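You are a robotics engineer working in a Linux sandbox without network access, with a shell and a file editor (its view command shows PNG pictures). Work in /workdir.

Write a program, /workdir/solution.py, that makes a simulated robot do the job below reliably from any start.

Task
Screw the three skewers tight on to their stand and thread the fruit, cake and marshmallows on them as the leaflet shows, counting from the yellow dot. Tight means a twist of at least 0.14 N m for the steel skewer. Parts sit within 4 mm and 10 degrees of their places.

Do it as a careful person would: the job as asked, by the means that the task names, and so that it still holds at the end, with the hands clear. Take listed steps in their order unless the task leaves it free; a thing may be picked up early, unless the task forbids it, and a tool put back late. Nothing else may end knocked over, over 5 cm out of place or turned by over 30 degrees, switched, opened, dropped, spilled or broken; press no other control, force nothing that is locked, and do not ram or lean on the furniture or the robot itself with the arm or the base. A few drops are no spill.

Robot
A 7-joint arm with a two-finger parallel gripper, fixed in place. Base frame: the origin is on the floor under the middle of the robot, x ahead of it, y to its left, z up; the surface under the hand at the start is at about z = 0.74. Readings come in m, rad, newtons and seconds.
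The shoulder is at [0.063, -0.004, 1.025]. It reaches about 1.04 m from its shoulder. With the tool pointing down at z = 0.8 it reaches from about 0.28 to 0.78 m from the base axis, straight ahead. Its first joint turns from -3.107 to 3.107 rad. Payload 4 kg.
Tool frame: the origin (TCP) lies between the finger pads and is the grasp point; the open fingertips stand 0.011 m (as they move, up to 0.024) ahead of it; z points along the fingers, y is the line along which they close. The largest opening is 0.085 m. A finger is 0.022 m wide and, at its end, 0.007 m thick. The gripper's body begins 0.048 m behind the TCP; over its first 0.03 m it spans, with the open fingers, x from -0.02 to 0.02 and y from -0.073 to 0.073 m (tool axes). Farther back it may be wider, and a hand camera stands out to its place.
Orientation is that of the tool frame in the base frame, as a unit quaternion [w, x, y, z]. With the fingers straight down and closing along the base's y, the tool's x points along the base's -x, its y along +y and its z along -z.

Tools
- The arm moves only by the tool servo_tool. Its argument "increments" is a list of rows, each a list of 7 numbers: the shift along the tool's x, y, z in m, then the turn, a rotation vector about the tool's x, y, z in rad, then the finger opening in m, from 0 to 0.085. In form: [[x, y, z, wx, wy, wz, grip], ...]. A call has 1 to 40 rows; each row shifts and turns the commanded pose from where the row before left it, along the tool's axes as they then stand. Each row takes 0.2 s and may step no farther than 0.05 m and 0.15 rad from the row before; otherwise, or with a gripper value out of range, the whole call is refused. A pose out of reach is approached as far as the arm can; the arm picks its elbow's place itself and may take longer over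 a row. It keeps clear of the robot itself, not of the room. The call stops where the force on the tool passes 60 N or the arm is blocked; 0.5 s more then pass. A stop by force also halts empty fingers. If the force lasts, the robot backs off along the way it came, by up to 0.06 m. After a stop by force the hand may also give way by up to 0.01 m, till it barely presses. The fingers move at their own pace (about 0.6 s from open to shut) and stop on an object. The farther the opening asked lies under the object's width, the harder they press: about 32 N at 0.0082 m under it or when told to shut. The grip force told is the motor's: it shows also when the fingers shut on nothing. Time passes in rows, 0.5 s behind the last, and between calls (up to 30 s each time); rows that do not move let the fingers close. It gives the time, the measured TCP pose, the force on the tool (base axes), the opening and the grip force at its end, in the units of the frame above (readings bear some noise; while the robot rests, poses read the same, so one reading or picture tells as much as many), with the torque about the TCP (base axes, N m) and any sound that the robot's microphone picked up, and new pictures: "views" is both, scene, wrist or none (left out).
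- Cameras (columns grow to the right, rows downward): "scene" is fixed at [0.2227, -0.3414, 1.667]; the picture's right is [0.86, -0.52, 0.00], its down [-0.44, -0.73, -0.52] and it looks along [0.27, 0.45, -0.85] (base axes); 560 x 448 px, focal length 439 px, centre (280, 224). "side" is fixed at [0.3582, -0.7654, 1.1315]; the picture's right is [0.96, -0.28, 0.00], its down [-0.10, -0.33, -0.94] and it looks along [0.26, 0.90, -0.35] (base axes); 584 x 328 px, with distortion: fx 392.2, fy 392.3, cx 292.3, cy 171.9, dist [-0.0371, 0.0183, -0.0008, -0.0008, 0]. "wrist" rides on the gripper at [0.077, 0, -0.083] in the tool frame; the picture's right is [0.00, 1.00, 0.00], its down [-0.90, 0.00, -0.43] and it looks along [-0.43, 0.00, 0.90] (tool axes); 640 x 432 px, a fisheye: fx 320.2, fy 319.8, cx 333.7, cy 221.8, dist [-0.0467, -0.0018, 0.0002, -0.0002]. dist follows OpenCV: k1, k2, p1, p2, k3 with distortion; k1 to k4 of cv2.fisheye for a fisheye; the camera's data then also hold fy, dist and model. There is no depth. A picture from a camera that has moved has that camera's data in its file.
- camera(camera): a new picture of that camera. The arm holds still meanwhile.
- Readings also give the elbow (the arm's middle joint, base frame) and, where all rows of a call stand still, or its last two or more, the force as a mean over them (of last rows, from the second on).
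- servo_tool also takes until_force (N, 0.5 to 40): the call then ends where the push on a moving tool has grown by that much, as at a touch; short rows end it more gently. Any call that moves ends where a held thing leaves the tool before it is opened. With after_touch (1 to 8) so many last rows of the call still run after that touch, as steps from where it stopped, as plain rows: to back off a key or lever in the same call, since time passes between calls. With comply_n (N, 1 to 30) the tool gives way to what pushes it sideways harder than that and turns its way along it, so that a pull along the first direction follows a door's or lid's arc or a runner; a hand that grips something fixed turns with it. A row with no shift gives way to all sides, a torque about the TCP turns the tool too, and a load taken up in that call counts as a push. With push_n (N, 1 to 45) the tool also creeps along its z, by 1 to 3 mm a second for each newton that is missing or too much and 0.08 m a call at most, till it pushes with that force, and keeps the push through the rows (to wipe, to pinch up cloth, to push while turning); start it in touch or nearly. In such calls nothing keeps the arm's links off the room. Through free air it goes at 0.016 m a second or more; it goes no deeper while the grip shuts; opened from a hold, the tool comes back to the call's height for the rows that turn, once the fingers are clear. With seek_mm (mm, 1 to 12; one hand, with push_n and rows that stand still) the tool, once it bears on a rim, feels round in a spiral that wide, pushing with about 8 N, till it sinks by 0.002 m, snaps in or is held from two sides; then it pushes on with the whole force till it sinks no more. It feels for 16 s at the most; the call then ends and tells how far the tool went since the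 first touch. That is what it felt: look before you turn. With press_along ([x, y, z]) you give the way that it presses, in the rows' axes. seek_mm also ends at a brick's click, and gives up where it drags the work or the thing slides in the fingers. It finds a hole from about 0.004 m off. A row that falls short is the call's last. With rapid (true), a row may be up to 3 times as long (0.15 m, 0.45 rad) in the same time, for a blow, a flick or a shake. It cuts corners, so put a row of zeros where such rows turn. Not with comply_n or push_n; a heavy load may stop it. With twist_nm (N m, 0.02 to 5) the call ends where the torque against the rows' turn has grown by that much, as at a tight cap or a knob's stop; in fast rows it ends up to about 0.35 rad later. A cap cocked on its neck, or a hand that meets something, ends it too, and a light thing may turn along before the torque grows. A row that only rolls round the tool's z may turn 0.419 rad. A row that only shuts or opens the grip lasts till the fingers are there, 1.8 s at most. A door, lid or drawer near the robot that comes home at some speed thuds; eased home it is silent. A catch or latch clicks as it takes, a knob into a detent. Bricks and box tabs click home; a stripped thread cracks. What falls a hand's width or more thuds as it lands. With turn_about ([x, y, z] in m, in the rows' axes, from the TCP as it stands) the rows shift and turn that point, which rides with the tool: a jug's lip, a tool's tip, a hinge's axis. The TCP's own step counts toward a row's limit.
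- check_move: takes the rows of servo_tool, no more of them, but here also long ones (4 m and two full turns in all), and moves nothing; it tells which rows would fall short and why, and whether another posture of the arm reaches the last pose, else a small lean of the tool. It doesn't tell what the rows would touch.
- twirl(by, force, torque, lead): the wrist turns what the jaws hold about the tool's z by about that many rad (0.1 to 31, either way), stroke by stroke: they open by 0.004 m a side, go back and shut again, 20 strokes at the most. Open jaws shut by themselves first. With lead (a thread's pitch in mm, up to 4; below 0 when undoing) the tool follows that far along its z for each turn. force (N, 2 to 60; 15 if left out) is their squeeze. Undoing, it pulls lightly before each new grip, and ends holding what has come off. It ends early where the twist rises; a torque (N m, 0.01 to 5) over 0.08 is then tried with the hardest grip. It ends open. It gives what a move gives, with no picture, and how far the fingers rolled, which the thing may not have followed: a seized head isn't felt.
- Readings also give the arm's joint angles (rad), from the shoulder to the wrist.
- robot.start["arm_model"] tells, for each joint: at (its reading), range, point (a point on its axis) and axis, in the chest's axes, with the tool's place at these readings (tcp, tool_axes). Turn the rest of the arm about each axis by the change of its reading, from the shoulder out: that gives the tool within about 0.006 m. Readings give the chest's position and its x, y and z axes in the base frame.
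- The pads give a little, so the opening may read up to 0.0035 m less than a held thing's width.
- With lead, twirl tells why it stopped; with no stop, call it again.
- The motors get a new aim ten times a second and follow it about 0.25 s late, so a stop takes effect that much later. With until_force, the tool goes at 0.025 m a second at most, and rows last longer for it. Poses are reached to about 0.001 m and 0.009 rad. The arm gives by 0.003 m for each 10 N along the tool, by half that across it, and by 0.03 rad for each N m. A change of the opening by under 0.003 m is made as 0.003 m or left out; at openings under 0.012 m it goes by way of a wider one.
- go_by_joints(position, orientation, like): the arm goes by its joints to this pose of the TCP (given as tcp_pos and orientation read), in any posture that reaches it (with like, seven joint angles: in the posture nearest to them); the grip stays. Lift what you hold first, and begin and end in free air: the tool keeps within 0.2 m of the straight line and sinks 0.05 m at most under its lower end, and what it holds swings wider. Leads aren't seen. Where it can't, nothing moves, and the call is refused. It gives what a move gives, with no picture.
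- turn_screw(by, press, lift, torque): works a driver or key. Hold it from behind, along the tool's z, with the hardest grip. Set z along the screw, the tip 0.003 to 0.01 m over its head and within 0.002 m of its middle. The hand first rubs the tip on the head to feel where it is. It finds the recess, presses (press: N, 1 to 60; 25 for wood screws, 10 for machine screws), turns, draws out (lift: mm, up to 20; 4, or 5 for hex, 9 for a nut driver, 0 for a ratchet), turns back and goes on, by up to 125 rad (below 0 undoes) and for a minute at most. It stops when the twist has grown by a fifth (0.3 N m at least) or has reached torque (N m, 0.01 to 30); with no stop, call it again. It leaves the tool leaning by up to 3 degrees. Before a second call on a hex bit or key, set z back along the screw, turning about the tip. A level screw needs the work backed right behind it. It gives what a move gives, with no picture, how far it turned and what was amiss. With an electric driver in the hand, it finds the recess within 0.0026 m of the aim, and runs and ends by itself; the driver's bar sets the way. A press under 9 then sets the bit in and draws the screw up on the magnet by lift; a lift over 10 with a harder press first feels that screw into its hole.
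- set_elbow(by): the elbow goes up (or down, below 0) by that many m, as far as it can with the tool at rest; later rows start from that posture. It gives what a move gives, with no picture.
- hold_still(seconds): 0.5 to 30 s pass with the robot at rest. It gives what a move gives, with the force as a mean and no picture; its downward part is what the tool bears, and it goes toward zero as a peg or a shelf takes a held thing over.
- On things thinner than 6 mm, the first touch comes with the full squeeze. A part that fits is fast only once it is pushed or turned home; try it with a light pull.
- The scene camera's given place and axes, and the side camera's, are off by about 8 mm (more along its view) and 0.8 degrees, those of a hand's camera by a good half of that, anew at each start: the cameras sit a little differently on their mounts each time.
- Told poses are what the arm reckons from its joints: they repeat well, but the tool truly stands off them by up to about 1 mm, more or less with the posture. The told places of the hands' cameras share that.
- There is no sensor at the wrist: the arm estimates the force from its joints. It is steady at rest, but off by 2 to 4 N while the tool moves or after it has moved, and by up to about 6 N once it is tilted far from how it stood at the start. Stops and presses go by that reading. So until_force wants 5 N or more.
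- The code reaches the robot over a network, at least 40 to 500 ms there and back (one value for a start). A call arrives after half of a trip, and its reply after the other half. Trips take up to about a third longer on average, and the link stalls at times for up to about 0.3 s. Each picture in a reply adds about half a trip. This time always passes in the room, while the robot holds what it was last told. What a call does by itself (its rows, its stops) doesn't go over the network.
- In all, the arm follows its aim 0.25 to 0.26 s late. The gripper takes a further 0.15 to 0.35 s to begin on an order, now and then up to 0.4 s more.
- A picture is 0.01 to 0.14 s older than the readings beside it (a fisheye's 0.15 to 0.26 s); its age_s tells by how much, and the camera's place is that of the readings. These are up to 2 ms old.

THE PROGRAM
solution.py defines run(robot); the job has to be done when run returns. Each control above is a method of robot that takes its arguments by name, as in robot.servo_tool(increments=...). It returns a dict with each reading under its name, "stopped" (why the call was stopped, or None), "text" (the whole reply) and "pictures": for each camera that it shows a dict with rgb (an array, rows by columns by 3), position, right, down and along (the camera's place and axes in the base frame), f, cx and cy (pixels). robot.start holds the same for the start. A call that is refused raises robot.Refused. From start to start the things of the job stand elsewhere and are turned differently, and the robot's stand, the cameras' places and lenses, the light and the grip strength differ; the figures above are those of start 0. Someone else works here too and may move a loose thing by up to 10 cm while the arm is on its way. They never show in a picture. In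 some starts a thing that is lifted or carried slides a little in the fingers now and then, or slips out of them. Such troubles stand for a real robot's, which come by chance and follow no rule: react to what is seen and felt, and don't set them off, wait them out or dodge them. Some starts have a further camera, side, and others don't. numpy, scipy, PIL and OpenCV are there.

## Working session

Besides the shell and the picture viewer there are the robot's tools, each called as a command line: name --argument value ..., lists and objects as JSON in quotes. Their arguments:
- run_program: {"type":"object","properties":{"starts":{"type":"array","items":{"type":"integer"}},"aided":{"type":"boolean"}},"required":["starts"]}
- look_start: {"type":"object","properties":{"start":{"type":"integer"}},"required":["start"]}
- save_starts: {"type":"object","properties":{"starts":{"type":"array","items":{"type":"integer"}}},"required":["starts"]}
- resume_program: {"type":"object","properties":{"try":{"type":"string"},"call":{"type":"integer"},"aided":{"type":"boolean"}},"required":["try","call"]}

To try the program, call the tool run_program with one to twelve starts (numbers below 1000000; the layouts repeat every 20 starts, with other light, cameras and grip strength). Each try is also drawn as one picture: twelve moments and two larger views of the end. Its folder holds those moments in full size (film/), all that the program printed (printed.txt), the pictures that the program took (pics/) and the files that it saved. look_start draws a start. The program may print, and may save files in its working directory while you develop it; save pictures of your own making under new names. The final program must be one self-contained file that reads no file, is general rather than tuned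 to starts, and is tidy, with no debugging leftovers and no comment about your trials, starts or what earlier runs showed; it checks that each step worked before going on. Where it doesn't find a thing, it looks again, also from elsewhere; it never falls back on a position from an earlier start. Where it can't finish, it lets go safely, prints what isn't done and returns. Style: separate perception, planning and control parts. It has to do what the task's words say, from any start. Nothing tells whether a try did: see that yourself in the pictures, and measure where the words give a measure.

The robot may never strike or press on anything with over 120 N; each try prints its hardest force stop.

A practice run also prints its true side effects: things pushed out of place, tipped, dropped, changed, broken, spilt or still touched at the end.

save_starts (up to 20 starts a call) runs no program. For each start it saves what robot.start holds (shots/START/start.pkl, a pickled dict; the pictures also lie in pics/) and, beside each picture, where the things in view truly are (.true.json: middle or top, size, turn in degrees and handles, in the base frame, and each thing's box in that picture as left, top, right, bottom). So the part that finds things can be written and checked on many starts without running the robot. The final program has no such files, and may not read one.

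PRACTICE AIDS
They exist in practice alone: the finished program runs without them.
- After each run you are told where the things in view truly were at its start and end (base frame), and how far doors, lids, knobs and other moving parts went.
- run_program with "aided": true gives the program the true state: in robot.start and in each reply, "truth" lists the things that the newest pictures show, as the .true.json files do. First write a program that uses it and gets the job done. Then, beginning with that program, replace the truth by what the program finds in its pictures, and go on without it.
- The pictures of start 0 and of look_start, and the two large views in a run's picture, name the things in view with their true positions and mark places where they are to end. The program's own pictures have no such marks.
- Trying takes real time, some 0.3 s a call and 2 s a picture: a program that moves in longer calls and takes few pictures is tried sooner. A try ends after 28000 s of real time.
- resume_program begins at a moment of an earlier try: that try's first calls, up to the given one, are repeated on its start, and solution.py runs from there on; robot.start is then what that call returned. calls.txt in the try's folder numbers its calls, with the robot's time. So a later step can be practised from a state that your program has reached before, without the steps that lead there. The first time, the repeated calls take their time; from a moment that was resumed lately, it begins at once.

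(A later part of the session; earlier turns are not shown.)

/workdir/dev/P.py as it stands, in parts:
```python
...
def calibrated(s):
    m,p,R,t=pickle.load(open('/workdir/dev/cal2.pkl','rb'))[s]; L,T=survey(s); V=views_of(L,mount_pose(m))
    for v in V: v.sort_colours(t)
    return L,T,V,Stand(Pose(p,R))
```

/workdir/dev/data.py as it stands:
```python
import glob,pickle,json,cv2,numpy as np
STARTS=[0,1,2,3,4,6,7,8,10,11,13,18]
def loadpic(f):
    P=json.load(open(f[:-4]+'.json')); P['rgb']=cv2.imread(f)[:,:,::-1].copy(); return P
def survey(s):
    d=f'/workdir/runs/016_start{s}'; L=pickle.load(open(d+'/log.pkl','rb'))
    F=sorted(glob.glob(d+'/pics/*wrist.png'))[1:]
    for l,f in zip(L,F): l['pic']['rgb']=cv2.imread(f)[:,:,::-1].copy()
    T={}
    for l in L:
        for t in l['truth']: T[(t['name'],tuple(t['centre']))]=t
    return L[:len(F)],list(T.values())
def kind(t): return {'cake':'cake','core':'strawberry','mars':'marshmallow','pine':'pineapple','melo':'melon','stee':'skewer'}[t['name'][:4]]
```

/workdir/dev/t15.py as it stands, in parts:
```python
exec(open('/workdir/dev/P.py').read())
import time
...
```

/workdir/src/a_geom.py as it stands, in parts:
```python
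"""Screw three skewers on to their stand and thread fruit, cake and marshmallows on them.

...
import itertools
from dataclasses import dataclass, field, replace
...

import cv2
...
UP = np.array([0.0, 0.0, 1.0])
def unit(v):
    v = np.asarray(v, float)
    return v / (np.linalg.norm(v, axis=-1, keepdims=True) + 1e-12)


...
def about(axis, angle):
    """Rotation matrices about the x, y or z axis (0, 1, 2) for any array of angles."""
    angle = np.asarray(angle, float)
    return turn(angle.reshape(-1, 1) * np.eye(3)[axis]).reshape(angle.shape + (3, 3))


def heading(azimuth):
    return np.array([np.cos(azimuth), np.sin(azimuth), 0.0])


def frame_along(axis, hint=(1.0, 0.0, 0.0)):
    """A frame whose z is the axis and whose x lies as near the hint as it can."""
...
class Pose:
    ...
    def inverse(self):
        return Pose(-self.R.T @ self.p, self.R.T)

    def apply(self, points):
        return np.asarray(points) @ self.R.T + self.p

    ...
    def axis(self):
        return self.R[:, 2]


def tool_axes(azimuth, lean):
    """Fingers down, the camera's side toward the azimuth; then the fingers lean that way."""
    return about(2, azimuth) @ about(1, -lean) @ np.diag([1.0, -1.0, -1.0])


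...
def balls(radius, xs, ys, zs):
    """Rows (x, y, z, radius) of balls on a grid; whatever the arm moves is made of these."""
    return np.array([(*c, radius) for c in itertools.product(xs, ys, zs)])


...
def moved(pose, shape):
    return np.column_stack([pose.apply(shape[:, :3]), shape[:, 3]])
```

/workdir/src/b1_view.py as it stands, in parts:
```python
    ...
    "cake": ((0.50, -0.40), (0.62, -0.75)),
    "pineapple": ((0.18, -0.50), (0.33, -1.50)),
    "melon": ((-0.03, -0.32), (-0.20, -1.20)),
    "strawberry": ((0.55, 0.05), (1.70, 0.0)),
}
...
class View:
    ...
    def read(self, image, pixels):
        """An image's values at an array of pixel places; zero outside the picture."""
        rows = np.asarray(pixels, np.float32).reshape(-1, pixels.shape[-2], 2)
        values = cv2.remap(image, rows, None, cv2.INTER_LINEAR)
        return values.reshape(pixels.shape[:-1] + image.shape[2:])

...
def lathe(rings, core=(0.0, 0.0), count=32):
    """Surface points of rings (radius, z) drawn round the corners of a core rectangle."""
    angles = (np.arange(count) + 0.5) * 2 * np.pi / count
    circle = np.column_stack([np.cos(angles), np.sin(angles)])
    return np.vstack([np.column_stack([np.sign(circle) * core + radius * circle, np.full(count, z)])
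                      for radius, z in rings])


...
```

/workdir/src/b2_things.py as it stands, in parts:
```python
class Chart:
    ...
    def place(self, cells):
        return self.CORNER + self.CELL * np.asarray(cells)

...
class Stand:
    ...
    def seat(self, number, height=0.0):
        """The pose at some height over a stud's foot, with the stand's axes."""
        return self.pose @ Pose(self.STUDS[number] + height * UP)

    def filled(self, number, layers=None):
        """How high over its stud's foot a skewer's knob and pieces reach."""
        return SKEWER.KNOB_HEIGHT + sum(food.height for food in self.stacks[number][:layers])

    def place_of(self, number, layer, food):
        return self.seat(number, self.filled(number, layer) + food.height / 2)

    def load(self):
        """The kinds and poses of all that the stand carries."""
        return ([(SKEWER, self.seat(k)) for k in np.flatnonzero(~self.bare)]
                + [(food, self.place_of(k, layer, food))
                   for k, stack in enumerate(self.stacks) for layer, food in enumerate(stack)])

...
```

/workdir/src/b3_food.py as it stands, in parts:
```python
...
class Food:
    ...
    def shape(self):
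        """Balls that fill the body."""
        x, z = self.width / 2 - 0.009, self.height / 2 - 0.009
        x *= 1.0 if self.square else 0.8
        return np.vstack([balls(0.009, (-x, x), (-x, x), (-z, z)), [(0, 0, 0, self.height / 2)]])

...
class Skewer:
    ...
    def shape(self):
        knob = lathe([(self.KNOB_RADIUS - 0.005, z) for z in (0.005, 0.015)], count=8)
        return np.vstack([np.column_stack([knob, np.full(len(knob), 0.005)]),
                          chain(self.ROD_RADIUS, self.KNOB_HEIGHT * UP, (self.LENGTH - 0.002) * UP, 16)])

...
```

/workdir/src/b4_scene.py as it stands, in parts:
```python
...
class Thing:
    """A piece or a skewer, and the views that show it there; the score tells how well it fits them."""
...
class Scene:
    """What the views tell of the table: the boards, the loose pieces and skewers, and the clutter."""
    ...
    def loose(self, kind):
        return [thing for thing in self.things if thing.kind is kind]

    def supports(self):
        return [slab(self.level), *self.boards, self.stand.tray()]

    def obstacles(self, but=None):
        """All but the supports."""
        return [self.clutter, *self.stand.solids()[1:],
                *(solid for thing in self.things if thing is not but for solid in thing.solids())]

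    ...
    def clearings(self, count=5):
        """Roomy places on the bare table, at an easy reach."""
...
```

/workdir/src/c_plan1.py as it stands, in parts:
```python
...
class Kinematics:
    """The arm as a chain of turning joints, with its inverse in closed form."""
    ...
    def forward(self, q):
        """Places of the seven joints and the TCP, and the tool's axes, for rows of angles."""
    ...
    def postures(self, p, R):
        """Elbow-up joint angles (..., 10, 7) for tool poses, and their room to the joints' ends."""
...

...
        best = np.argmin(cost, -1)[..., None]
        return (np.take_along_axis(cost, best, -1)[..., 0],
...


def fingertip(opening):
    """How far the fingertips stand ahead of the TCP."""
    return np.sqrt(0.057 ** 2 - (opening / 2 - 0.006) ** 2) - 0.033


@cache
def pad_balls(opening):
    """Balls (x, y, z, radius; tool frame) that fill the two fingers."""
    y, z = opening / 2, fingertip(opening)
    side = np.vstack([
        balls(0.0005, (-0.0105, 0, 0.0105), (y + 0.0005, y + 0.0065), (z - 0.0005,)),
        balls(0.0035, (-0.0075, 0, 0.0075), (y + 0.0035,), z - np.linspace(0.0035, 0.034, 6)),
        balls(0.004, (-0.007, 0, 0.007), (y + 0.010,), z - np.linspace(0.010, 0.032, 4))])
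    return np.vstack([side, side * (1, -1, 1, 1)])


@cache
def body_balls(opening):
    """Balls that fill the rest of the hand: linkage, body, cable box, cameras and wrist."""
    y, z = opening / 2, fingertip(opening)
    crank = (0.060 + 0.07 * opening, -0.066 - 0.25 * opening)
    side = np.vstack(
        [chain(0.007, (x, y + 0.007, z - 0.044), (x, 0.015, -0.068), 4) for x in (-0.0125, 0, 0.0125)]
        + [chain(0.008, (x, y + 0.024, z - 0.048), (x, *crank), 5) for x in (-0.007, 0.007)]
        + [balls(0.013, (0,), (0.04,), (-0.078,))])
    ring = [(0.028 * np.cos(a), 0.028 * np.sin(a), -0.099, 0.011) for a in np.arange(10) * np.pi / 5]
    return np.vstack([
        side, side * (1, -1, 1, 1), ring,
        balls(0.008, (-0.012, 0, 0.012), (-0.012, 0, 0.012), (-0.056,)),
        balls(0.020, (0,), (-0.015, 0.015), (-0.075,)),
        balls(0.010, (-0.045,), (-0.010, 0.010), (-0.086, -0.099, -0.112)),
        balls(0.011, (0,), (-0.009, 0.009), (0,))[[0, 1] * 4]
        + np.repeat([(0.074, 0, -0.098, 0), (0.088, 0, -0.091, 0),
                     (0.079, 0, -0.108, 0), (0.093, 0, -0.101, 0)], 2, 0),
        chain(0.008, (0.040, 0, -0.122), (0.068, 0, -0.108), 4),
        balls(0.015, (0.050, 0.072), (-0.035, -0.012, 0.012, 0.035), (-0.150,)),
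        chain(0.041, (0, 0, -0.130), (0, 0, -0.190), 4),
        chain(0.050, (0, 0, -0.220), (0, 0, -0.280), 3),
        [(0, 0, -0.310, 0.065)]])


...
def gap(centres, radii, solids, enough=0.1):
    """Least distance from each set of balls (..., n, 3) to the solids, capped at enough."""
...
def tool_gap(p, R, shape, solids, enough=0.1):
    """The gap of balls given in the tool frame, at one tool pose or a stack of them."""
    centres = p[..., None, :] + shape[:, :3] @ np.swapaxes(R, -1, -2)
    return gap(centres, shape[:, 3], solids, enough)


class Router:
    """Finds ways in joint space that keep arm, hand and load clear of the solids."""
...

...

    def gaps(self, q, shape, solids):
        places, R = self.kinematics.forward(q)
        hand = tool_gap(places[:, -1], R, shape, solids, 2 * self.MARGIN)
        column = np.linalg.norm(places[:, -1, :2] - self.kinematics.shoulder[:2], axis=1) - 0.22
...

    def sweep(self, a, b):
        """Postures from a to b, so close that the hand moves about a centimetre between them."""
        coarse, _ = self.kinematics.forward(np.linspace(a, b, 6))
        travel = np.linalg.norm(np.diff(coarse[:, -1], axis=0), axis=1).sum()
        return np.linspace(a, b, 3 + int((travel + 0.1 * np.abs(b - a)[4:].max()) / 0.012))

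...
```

```bash
cd /workdir; python3 - <<'EOF'
s=open('src/c_plan1.py').read()
a=s.index('    def ease(');b=s.index('def fingertip')
s=s[:a]+'''    def ease(self, p, R):
        """Least strain along paths of tool poses (..., k, 3), and the postures (..., k, 7) that have it."""
        q = self.postures(p, R)[0]
        swing = np.abs(np.diff(q, axis=-3)).max(-1).sum(-2)
        cost = self.strain(q).max(-2) + np.maximum(swing - 0.8, 0) ** 2
        best = np.argmin(cost, -1)[..., None]
        return (np.take_along_axis(cost, best, -1)[..., 0],
                np.take_along_axis(q, best[..., None, None], -2)[..., 0, :])


'''+s[b:]
a=s.index('    def gaps(self');b=s.index('    def sweep')
s=s[:a]+'''    def link_gaps(self, q, solids):
        places, _ = self.kinematics.forward(q)
        links = [np.linspace(places[:, a], places[:, b], 6, axis=1) for a, b in ((1, 3), (3, 5))]
        return gap(np.concatenate(links, 1), 0.06, solids, 2 * self.MARGIN)

    def gaps(self, q, shape, solids):
        places, R = self.kinematics.forward(q)
        hand = tool_gap(places[:, -1], R, shape, solids, 2 * self.MARGIN)
        column = np.linalg.norm(places[:, -1, :2] - self.kinematics.shoulder[:2], axis=1) - 0.22
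        return np.minimum(np.minimum(hand, column), self.link_gaps(q, solids))

'''+s[b:]
s=s.replace('def pad_balls(opening):','@cache\ndef pad_balls(opening):').replace('def body_balls(opening):','@cache\ndef body_balls(opening):')
open('src/c_plan1.py','w').write(s)
s=open('src/a_geom.py').read()
s=s.replace('from dataclasses import dataclass, field, replace\n','from dataclasses import dataclass, field, replace\nfrom functools import cache, partial\n')
open('src/a_geom.py','w').write(s)
EOF
cat > src/c_plan2.py <<'EOF'
PAD_HALF = 0.011
CAMERA_PLACE = np.array([0.077, 0.0, -0.083])


@dataclass
class Grips:
    """A family of tool poses that grip a kind of thing, in the thing's own frame."""
    p: np.ndarray
    R: np.ndarray
    leans: np.ndarray       # from the thing's axis; not a number where the grip only serves to move it
    contacts: np.ndarray    # points that the pads may bear on, the best one first
    width: float
    closed: float
    cost: float = 0.0


def spins_of(kind):
    return np.arange(0, 2 * np.pi, np.pi / 2 if kind.square else np.pi / 12)


def round_the_axis(kind):
    """Tool axes that close across a thing's axis, and how far each leans from that axis."""
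    degrees = np.arange(-170, 190, 10) if kind.has_top else np.arange(-80, 100, 10)
    spins, leans = (grid.ravel() for grid in np.meshgrid(spins_of(kind), np.radians(degrees)))
    return tool_axes(spins, leans), leans


def rod_grips():
    """Grips across a skewer's rod; only those next to the knob can set it on a stud."""
    R, leans = round_the_axis(SKEWER)
    for station in (0.039, 0.060, 0.085, 0.110):
        usable = (station < 0.05) & (leans > 1.0) & (leans < 1.6)
        yield Grips(station * UP - (fingertip(0.0) - 0.0055) * R[..., 2], R, np.where(usable, leans, np.nan),
                    station * UP[None], 2 * SKEWER.ROD_RADIUS, 0.0, 25 * (station - 0.039))


def food_grips(food):
    """Grips on a piece's sides, with the pads above its foot, and grips on its two ends."""
    R, leans = round_the_axis(food)
    middle, tip = np.mean(food.belly) * UP, fingertip(food.width)
    p = middle - (tip - PAD_HALF) * R[..., 2]
    usable = (leans >= 0) & (leans < 1.6)
    corner = (p + R @ (-PAD_HALF, 0, tip))[:, 2]
    p[:, 2] += usable * np.maximum(0.003 - food.height / 2 - corner, 0)
    aside = np.array([-0.004, 0.004]) * food.square
    contacts = np.vstack([middle, balls(0, aside, aside, np.linspace(min(food.belly), max(food.belly), 7))[1:-1, :3]])
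    contacts[1:, 2] = middle[2] + 0.7 * (contacts[1:, 2] - middle[2])
    yield Grips(p, R, np.where(usable, leans, np.nan), contacts, food.width, food.width - food.squeeze)

    ends = np.array([[[0, 0, 1], [side, 0, 0], [0, side, 0]] for side in (1.0, -1.0)])
    R = (about(2, np.arange(0, 2 * np.pi, np.pi / 12))[:, None] @ ends).reshape(-1, 3, 3)
    contacts = np.vstack([np.zeros(3), lathe([(0.004, 0.0)], count=8)])
    yield Grips(-(fingertip(food.height) - PAD_HALF) * R[..., 2], R, np.full(len(R), np.nan),
                contacts, food.height, food.height - food.squeeze, 0.5)


@cache
def grips_of(kind):
    return list(rod_grips() if kind is SKEWER else food_grips(kind))


def squared_up(kind, pose, hint):
    """The same place for a round thing, with its x toward the hint."""
    return pose if kind.square else Pose(pose.p, frame_along(pose.axis, hint))


def either_way_up(kind, pose):
    pose = squared_up(kind, pose, UP if abs(pose.axis[2]) < 0.98 else (1.0, 0.0, 0.0))
    return [pose] if kind.has_top else [pose, Pose(pose.p, pose.R @ about(1, np.pi))]


def crowding(room, least, wanted):
    """The cost of a gap: nothing from the wanted one on, and endless under the least."""
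    return np.where(room < least, np.inf, 2 * np.maximum((wanted - room) / (wanted - least), 0) ** 2)


def ahead(R):
    """The level direction in which a hand faces."""
    return unit((R[..., 0] + R[..., 2]) * (1, 1, 0))


def cheapest(bounds, work_out):
    """The cheapest plan of several, given a bound under each one's cost; None if none will do."""
    best = None
    for index in np.argsort(bounds):
        if bounds[index] >= (best.cost if best else np.inf):
            break
        plan = work_out(index)
        if plan and plan.cost < (best.cost if best else np.inf):
            best = plan
    return best


@dataclass
class Plan:
    """The arm goes by its joints to the first pose, in the posture, and straight on to the others."""
    poses: list
    posture: np.ndarray
    cost: float
    opening: float = 0.0
    closed: float = 0.0
    thing: Thing = None     # what is gripped or put down
    hold: Pose = None       # its pose in the tool's frame


class Planner:
    """Chooses where the hand goes to look, to grip, to put down, to thread and to tighten."""

    HOVER = 0.08
    REGRIP_COST = 5.0
    STROKE = 0.6

    def __init__(self, router):
        self.router, self.kinematics = router, router.kinematics
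        self.random = np.random.default_rng(0)
        self.whim = 0.0     # raised after a setback, so that the next plan may be another one

    def bounds(self, p, R):
        strain, q = self.kinematics.ease(p, R)
        return strain + self.whim * self.random.random(strain.shape), q

    def viewpoint(self, camera, azimuth, lean):
        """A pose that brings the camera to a place, or as near it as the arm's reach allows."""
        R = tool_axes(azimuth, lean)
        outward = unit(np.multiply(camera, (1, 1, 0)))
        shifts = np.arange(-0.2, 0.1, 0.02)
        p = camera - R @ CAMERA_PLACE + shifts[:, None] * outward
        strain, q = self.kinematics.ease(p[:, None], R[None, None])
        best = np.argmin(strain + 40 * np.abs(shifts))
        return Plan([Pose(p[best], R)], q[best, 0], strain[best])

    def passage(self, p, R, q, opening, solids):
        """The cost of the hand's body and the arm's links passing along a path."""
        steps = np.linspace(0, len(p) - 1, 6 * len(p) - 5)
        places = np.column_stack([np.interp(steps, np.arange(len(p)), p[:, k]) for k in range(3)])
        body = tool_gap(places, R[np.round(steps).astype(int)], body_balls(opening), solids, 0.016)
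        return crowding(body.min(), 0.005, 0.016) + crowding(self.router.link_gaps(q, solids).min(), 0.01, 0.03)

    def grasp(self, scene, things, number, joints, inertia=0.15, regrip=True):
        """The best grip on one of the things, for taking it to a stud or else to a clearing."""
        kind = things[0].kind
        onward = cache(partial(self.onward_cost, scene, kind, number))
        options, bounds = [], []
        for thing, grips in itertools.product(things, grips_of(kind)):
            for frame in either_way_up(kind, thing.pose):
                p, R = frame.apply(grips.p), frame.R @ grips.R
                keep = np.flatnonzero((R[:, 2, 2] < -0.25) & (np.abs(R[:, 2, 1]) < 0.4))
                p, R = p[keep], R[keep]
                path = np.stack([p + self.HOVER * unit(UP - R[:, 2, 1:2] * R[..., 1]), p], 1)
                strain, q = self.bounds(path, R[:, None])
                later = [np.inf if np.isnan(lean) else onward(lean) for lean in grips.leans[keep]]
                bounds += list(strain + grips.cost + 6 * R[:, 2, 1] ** 2
                               + np.minimum(later, self.REGRIP_COST + 1 + R[:, 2, 2] if regrip else np.inf)
                               + inertia * np.abs(q[:, 0] - joints).max(-1))
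                options += [(thing, frame, grips, *option) for option in zip(path, R, q)]
        return cheapest(bounds, lambda k: self.fit_fingers(scene, bounds[k], *options[k]))

    def onward_cost(self, scene, kind, number, lean):
        """The cost of bringing a thing to its stud when it is gripped at this lean."""
        grips = grips_of(kind)[0]
        index = np.flatnonzero(grips.leans == lean)[0]
        plan = self.delivery(scene, Thing(kind, Pose(grips.p[index], grips.R[index]).inverse()), number)
        best_lean = 1.2 if kind is SKEWER else 0.7
        return plan.cost + 2 * (lean - best_lean) ** 2 if plan else np.inf

    def fit_fingers(self, scene, cost, thing, frame, grips, path, R, q):
        """Finds the opening and the height at which a grip's fingers have room."""
        foot = frame.apply(thing.kind.points)[:, 2].min()
        under = [solid for solid in scene.supports() if solid.pose.p[2] + solid.half[2] < foot + 0.003]
        beside = scene.supports()[len(under):] + scene.obstacles(thing)
        own = thing.solids() if thing.kind is SKEWER else []
        lifts = np.arange(0, 0.011, 0.001)
        p = path[1] + lifts[:, None] * unit(path[0] - path[1])
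        contacts = (frame.apply(grips.contacts) - p[:, None]) @ R
        depth = np.minimum(fingertip(grips.closed) - contacts[..., 2], PAD_HALF - np.abs(contacts[..., 0]))
        costs = np.where(depth.max(1) > 0.0029, 250 * np.maximum(0.005 - depth[:, 0], 0) + 30 * lifts, np.inf)
        costs += crowding(tool_gap(p, R, pad_balls(grips.closed), under + own[:1], 0.003), 0.0015, 0.0028)
        openings = grips.width + np.array([0.015, 0.011, 0.008, 0.006])
        costs = costs + [
            crowding(tool_gap(p, R, pad_balls(opening), beside, 0.006), 0.0012, 0.005)
            + crowding(tool_gap(p, R, pad_balls(opening), under, 0.003), 0.0015, 0.0016) + narrow
            for opening, narrow in zip(openings, (0.0, 0.15, 0.5, 1.2))]
        wide, high = np.unravel_index(np.argmin(costs), costs.shape)
        if np.isinf(costs[wide, high]):
            return None
        path = path + p[high] - path[1]
        cost += costs[wide, high] + self.passage(path, np.array([R, R]), q, openings[wide], under + beside + own)
        poses = [Pose(place, R) for place in path]
        return Plan(poses, q[0], cost, openings[wide], grips.closed, thing, poses[1].inverse() @ frame)

    def delivery(self, scene, held, number, joints=None):
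        """Poses that bring the held thing before its stud, over it, and down to its place."""
        kind, hold, stand = held.kind, held.pose, scene.stand
        if kind is SKEWER:
            goal, rise, width, drops = stand.seat(number, 0.004), 0.03, 2 * SKEWER.ROD_RADIUS, [0.0]
        else:
            goal, width, drops = stand.place_of(number, None, kind), kind.width, [0.002, 0.005, 0.009, 0.014]
            rise = SKEWER.LENGTH + 0.008 - stand.filled(number)
        if abs(hold.axis[1]) > 0.3:
            return None
        options = list(itertools.product(spins_of(kind), (0.06, 0.03), drops))
        spins, backs, drops = np.array(options).T
        R = goal.R @ about(2, spins) @ hold.R.T
        p = goal.p - R @ hold.p
        path = np.stack([p + (rise + 0.01) * UP - backs[:, None] * ahead(R), p + rise * UP,
                         p + drops[:, None] * UP], 1)
        bounds, q = self.bounds(path, R[:, None])
        bounds += 80 * drops + 15 * (0.06 - backs) + 0.3 * (1 - ahead(R)[:, 0])
        if joints is not None:
            bounds += 0.3 * np.abs(q[:, 0] - joints).max(-1)
        solids, opening = scene.solids(), width + 0.014
        fingers = np.vstack([pad_balls(width), pad_balls(opening)])

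        def work_out(k):
            low = np.linspace(path[k, 1], path[k, 2], 8)
            cost = (bounds[k] + crowding(tool_gap(low, R[k], fingers, solids, 0.004).min(), 0.001, 0.004)
                    + crowding(tool_gap(np.linspace(*path[k, :2], 4), R[k], moved(hold, kind.shape()),
                                        solids, 0.005).min(), 0.003, 0.005))
            if np.isfinite(cost):
                cost += self.passage(path[k], np.array([R[k]] * 3), q[k], opening, solids)
            return Plan([Pose(place, R[k]) for place in path[k]], q[k, 0], cost, opening)

        return cheapest(bounds, work_out)

    def put_down(self, scene, held, width, number):
        """Poses that lay the held thing in a clearing, if possible so that it can be taken as it must."""
        kind = held.kind
        hold = squared_up(kind, held.pose, (0.0, 0.0, 1.0))
        downs = [heading(spin) * np.cos(kind.slope) + UP * np.sin(kind.slope) for spin in spins_of(kind)]
        downs += [] if kind is SKEWER else [-UP] + [UP] * (not kind.has_top)
        rests = np.array([about(2, azimuth) @ frame_along(-down).T
                          for down in downs for azimuth in np.arange(0, 2 * np.pi, np.pi / 8)])
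        rests = rests[((rests @ hold.R.T)[:, 2, 2] < -0.4) & (np.abs((rests @ hold.R.T)[:, 2, 1]) < 0.2)]
        if not len(rests):
            return None
        middle = kind.shape()[:, :3].mean(0)
        places = np.array([(*place, 0.0) for place in scene.clearings()])
        rests, places = np.repeat(rests, len(places), 0), np.tile(places, (len(rests), 1))
        places -= rests @ middle
        places[:, 2] = scene.level - (rests[:, 2] @ kind.points.T).min(1)
        R = rests @ hold.R.T
        p = places - R @ hold.p
        path = np.stack([p + self.HOVER * UP, p + 0.001 * UP], 1)
        bounds, q = self.bounds(path, R[:, None])
        bounds += 1.5 * (np.abs(rests[:, 2, 2]) < 0.9) + 1 + R[:, 2, 2] + 20 * R[:, 2, 1] ** 2
        opening, solids = width + 0.012, scene.solids()
        low = np.vstack([pad_balls(width), pad_balls(opening), moved(hold, kind.shape())])
        regrips = iter(range(12))

        def work_out(k):
            lift = max(0.0015 - tool_gap(path[k, 1], R[k], pad_balls(width), solids[:1]), 0.0)
            path[k] += lift * UP
            cost = (bounds[k] + 300 * lift + self.passage(path[k], np.array([R[k]] * 2), q[k], opening, solids)
                    + crowding(tool_gap(path[k, 1], R[k], low, solids[1:], 0.025), 0.008, 0.025))
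            thing = Thing(kind, Pose(places[k], rests[k]))
            if np.isfinite(cost) and number is not None:
                if next(regrips, None) is None:
                    return None
                regrip = self.grasp(scene, [thing], number, q[k, 0], regrip=False)
                cost += max(regrip.cost - 2.5, 0) if regrip else 10
            return Plan([Pose(place, R[k]) for place in path[k]], q[k, 0], cost, opening, thing=thing)

        return cheapest(bounds, work_out)

    def over_rod(self, stand, number):
        """Poses straight over a standing skewer and down round the top of its rod."""
        foot = stand.seat(number).p
        R = tool_axes(np.arctan2(foot[1], foot[0]), 0.0)
        path = foot + np.outer(SKEWER.LENGTH + np.array([0.045, -0.023]), UP)
        strain, q = self.kinematics.ease(path, R[None])
        return Plan([Pose(place, R) for place in path], q[0], strain, 0.03)

    def at_knob(self, scene, number, joints=None):
        """Poses before a skewer's knob, round it, and round it at the end of a tightening stroke."""
        azimuths, leans = (grid.ravel() for grid in np.meshgrid(np.radians(np.arange(-90, 130, 10)), (0.96, 1.1)))
        R = tool_axes(azimuths[:, None] - self.STROKE * np.array([0, 0, 0.5, 1]), leans[:, None])
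        path = scene.stand.seat(number, 0.0035).p - R @ (-PAD_HALF, 0, fingertip(2 * SKEWER.KNOB_RADIUS))
        path[:, 0] -= 0.07 * R[:, 0, :, 2]
        bounds, q = self.bounds(path, R)
        bounds += 2 * (leans - 0.96) + 0.3 * (1 - np.cos(azimuths - self.STROKE / 2))
        if joints is not None:
            bounds += np.abs(q[:, 0] - joints).max(-1)
        opening, solids = 0.045, scene.solids()

        def work_out(k):
            fingers = tool_gap(path[k], R[k], pad_balls(opening), scene.obstacles(), 0.006).min()
            cost = bounds[k] + crowding(fingers, 0.003, 0.006) + self.passage(path[k], R[k], q[k], opening, solids)
            return Plan([Pose(*pose) for pose in zip(path[k], R[k])], q[k, 0], cost, opening)

        return cheapest(bounds, work_out)


EOF
cat > dev/t18.py <<'EOF'
exec(open('/workdir/dev/P.py').read())
import time
RECIPE=(("cake","strawberry","marshmallow","pineapple","melon"),("pineapple","cake","melon","marshmallow","strawberry"),("melon","marshmallow","cake","strawberry","pineapple"))
def desc(pl):
    R=pl.poses[-1].R; return 'az%4.0f lean%3.0f cost %.1f'%(np.degrees(np.arctan2(*ahead(R)[1::-1])),np.degrees(np.arccos(-R[2,2])),pl.cost)
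for s in ([int(a) for a in sys.argv[1:]] or STARTS):
    L,T,V,st=calibrated(s); sc=Scene(st,V[:8],{k:3 for k in [SKEWER,*FOODS.values()]})
    kin=Kinematics(pickle.load(open(f'/workdir/shots/{s}/start.pkl','rb'))); P=Planner(Router(kin)); q=kin.readings
    print('START',s,st.pose.p.round(2)); tot=time.time()
    for kind_,n in [(SKEWER,k) for k in range(3)]+[(FOODS[RECIPE[k][l]],k) for l in range(5) for k in range(3)]:
        t0=time.time(); msg=''; show=False
        for tries in range(3):
            g=P.grasp(sc,sc.loose(kind_),n,q)
            if g is None: msg+=' NO GRASP '+str([t.pose.p.round(3) for t in sc.loose(kind_)]); show=True; sc.things.remove(sc.loose(kind_)[0]); break
            sc.things.remove(g.thing); held=Thing(kind_,g.hold); d=P.delivery(sc,held,n)
            msg+=' | %s tilt%3.0f '%(g.thing.pose.p[:2].round(2),np.degrees(np.arccos(g.thing.pose.axis[2])))+desc(g)+' op%.0f'%(g.opening*1000); show|=g.cost>3
            if d and d.cost<3: msg+=' -> '+desc(d); q=d.posture; break
            pd=P.put_down(sc,held,g.closed,n); show=True
            if pd is None: msg+=' NO PUTDOWN'; break
            msg+=' stage %s tilt%3.0f '%(pd.thing.pose.p[:2].round(2),np.degrees(np.arccos(pd.thing.pose.axis[2])))+desc(pd); sc.things.append(pd.thing)
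        if kind_ is SKEWER:
            st.bare[n]=False; k=P.at_knob(sc,n); msg+=' knob '+(desc(k) if k else 'NONE'); show|=k is None or k.cost>2
        else: st.stacks[n].append(kind_)
        if show or len(sys.argv)==2: print('  ',kind_.name[:5],n,'%.1fs'%(time.time()-t0),msg)
    print('   total',round(time.time()-tot))
EOF
python3 dev/t18.py 0
```

```text
START 0 [0.59 0.15 0.74]
   skewe 0 0.2s  | [ 0.47 -0.32] tilt 91 az  36 lean 21 cost 0.6 op20 -> az -15 lean 70 cost 0.3 knob az  16 lean 55 cost 0.4
   skewe 1 0.1s  | [ 0.72 -0.  ] tilt 95 az  40 lean 21 cost 1.6 op20 -> az -15 lean 80 cost 0.3 knob az  36 lean 55 cost 0.8
   skewe 2 0.7s  | [ 0.7 -0.2] tilt 95 az   1 lean 15 cost 5.6 op20 stage [ 0.35 -0.35] tilt 95 az -45 lean 15 cost 1.5 | [ 0.35 -0.35] tilt 95 az -45 lean 25 cost 0.8 op20 -> az -30 lean 70 cost 0.3 knob az  36 lean 55 cost 0.9
   cake 0 0.4s  | [0.53 0.43] tilt  0 az  -3 lean 50 cost 1.4 op43 -> az   0 lean 50 cost 0.6
   pinea 1 0.5s  | [0.55 0.  ] tilt 90 az -92 lean 40 cost 1.8 op46 -> az   0 lean 50 cost 0.9
   melon 2 2.6s  | [0.47 0.08] tilt  0 az -45 lean 60 cost 1.5 op46 -> az  45 lean 60 cost 0.7
   straw 0 1.8s  | [0.52 0.56] tilt  0 az  45 lean 50 cost 1.2 op46 -> az   0 lean 50 cost 0.6
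   cake 1 0.4s  | [0.47 0.5 ] tilt  0 az  79 lean 30 cost 1.6 op43 -> az   0 lean 30 cost 0.9
   marsh 2 1.9s  | [0.76 0.43] tilt  0 az  30 lean 40 cost 1.3 op44 -> az -15 lean 40 cost 1.1
   marsh 0 1.7s  | [0.46 0.4 ] tilt  0 az  -0 lean 50 cost 1.2 op44 -> az   0 lean 50 cost 0.6
   melon 1 1.9s  | [ 0.49 -0.13] tilt  0 az -45 lean 30 cost 1.4 op46 -> az  15 lean 30 cost 0.6
   cake 2 0.3s  | [0.5  0.26] tilt  0 az  38 lean 30 cost 1.8 op39 -> az   0 lean 30 cost 0.9
   pinea 0 0.1s  | [0.47 0.01] tilt  0 az  -5 lean 10 cost 0.8 op46 -> az   0 lean 10 cost 0.2
   marsh 1 1.4s  | [0.62 0.31] tilt  0 az -90 lean 20 cost 3.0 op44 -> az  15 lean 20 cost 0.6
   straw 2 0.2s  | [0.46 0.33] tilt  0 az  45 lean 20 cost 0.8 op46 -> az   0 lean 20 cost 0.3
   melon 0 0.4s  | [ 0.62 -0.01] tilt 90 az -91 lean 40 cost 2.7 op46 -> az   0 lean 50 cost 0.6
   straw 1 0.2s  | [0.7  0.25] tilt  0 az  45 lean 20 cost 0.9 op46 -> az  15 lean 20 cost 0.2
   pinea 2 0.1s  | [ 0.72 -0.04] tilt  0 az  35 lean 20 cost 0.9 op46 -> az   0 lean 20 cost 0.2
   total 15
```

```bash
cd /workdir; ls; wc -l src/* dev/*.py | tail -60; cat src/a_geom.py
```

```text
__pycache__
dev
pics
runs
shots
solution.py
src
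start0
v
   133 src/a_geom.py
   240 src/b1_view.py
   203 src/b2_things.py
   136 src/b3_food.py
   207 src/b4_scene.py
   204 src/c_plan1.py
   292 src/c_plan2.py
    76 src/d_ctrl.py
    21 dev/P.py
    13 dev/data.py
    29 dev/e1.py
    25 dev/e10.py
    14 dev/e11.py
    24 dev/e2.py
     6 dev/e3.py
     9 dev/e4.py
    21 dev/e5.py
    12 dev/e6.py
    28 dev/e7.py
    22 dev/e8.py
    27 dev/e9.py
    36 dev/leaf.py
    71 dev/lib0.py
    45 dev/lib1.py
    19 dev/mont.py
    15 dev/t1.py
    13 dev/t10.py
    42 dev/t11.py
     7 dev/t12.py
    25 dev/t13.py
     8 dev/t14.py
    19 dev/t15.py
    11 dev/t16.py
    18 dev/t17.py
    25 dev/t18.py
    16 dev/t2.py
     7 dev/t3.py
    45 dev/t4.py
    14 dev/t5.py
    29 dev/t6.py
    12 dev/t7.py
    15 dev/t8.py
    29 dev/t9.py
    15 dev/x0.py
  2278 total
"""Screw three skewers on to their stand and thread fruit, cake and marshmallows on them.

Parts: geometry, perception (hand camera), planning (arm, grasps, routes), control, the job.
Lengths are in m, angles in rad, places in the robot's base frame unless said otherwise.
"""
import itertools
from dataclasses import dataclass, field, replace
from functools import cache, partial

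import cv2
import numpy as np
from scipy import ndimage
from scipy.optimize import least_squares
from scipy.spatial.transform import Rotation

# ======================================================================================
# Geometry
# ======================================================================================

UP = np.array([0.0, 0.0, 1.0])


def unit(v):
    v = np.asarray(v, float)
    return v / (np.linalg.norm(v, axis=-1, keepdims=True) + 1e-12)


def wrap(angle, period=2 * np.pi):
    return (angle + period / 2) % period - period / 2


def turn(vector):
    """Rotation matrix (or a stack of them) of a rotation vector."""
    return Rotation.from_rotvec(vector).as_matrix()


def turn_between(a, b):
    """Rotation vector, in the axes of a, that turns frame a into frame b."""
    return Rotation.from_matrix(a.T @ b).as_rotvec()


def about(axis, angle):
    """Rotation matrices about the x, y or z axis (0, 1, 2) for any array of angles."""
    angle = np.asarray(angle, float)
    return turn(angle.reshape(-1, 1) * np.eye(3)[axis]).reshape(angle.shape + (3, 3))


def heading(azimuth):
    return np.array([np.cos(azimuth), np.sin(azimuth), 0.0])


def frame_along(axis, hint=(1.0, 0.0, 0.0)):
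    """A frame whose z is the axis and whose x lies as near the hint as it can."""
    z = unit(axis)
    if abs(z @ unit(hint)) > 0.99:
        hint = np.eye(3)[np.argmin(np.abs(z))]
    y = unit(np.cross(z, hint))
    return np.column_stack([np.cross(y, z), y, z])


@dataclass
class Pose:
    p: np.ndarray
    R: np.ndarray = field(default_factory=lambda: np.eye(3))

    def __matmul__(self, other):
        return Pose(self.p + self.R @ other.p, self.R @ other.R)

    def inverse(self):
        return Pose(-self.R.T @ self.p, self.R.T)

    def apply(self, points):
        return np.asarray(points) @ self.R.T + self.p

    def local(self, points):
        return (np.asarray(points) - self.p) @ self.R

    def shifted(self, by):
        return Pose(self.p + by, self.R)

    def nudged(self, step):
        """Shifted by step[:3] and turned by step[3:], both in the base's axes."""
        return Pose(self.p + step[:3], turn(step[3:6]) @ self.R)

    @property
    def axis(self):
        return self.R[:, 2]


def tool_axes(azimuth, lean):
    """Fingers down, the camera's side toward the azimuth; then the fingers lean that way."""
    return about(2, azimuth) @ about(1, -lean) @ np.diag([1.0, -1.0, -1.0])


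@dataclass
class Solid:
    """A prism along its z with rounded corners and edges; all things are made of these."""
    pose: Pose
    half: tuple
    corner: float = 0.0
    edge: float = 0.0

    def distance(self, points):
        q = np.abs(self.pose.local(points)) - self.half
        side = _corner_distance(q[..., 0], q[..., 1], self.corner)
        return _corner_distance(side, q[..., 2], self.edge)


def _corner_distance(a, b, radius):
    a, b = a + radius, b + radius
    outside = np.hypot(np.maximum(a, 0), np.maximum(b, 0))
    return outside + np.minimum(np.maximum(a, b), 0) - radius


def cylinder(start, end, radius, edge=0.0):
    start, end = np.asarray(start, float), np.asarray(end, float)
    half = (radius, radius, np.linalg.norm(end - start) / 2)
    return Solid(Pose((start + end) / 2, frame_along(end - start)), half, radius, edge)


def balls(radius, xs, ys, zs):
    """Rows (x, y, z, radius) of balls on a grid; whatever the arm moves is made of these."""
    return np.array([(*c, radius) for c in itertools.product(xs, ys, zs)])


def chain(radius, start, end, count):
    return np.column_stack([np.linspace(start, end, count), np.full(count, radius)])


def moved(pose, shape):
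    return np.column_stack([pose.apply(shape[:, :3]), shape[:, 3]])
```

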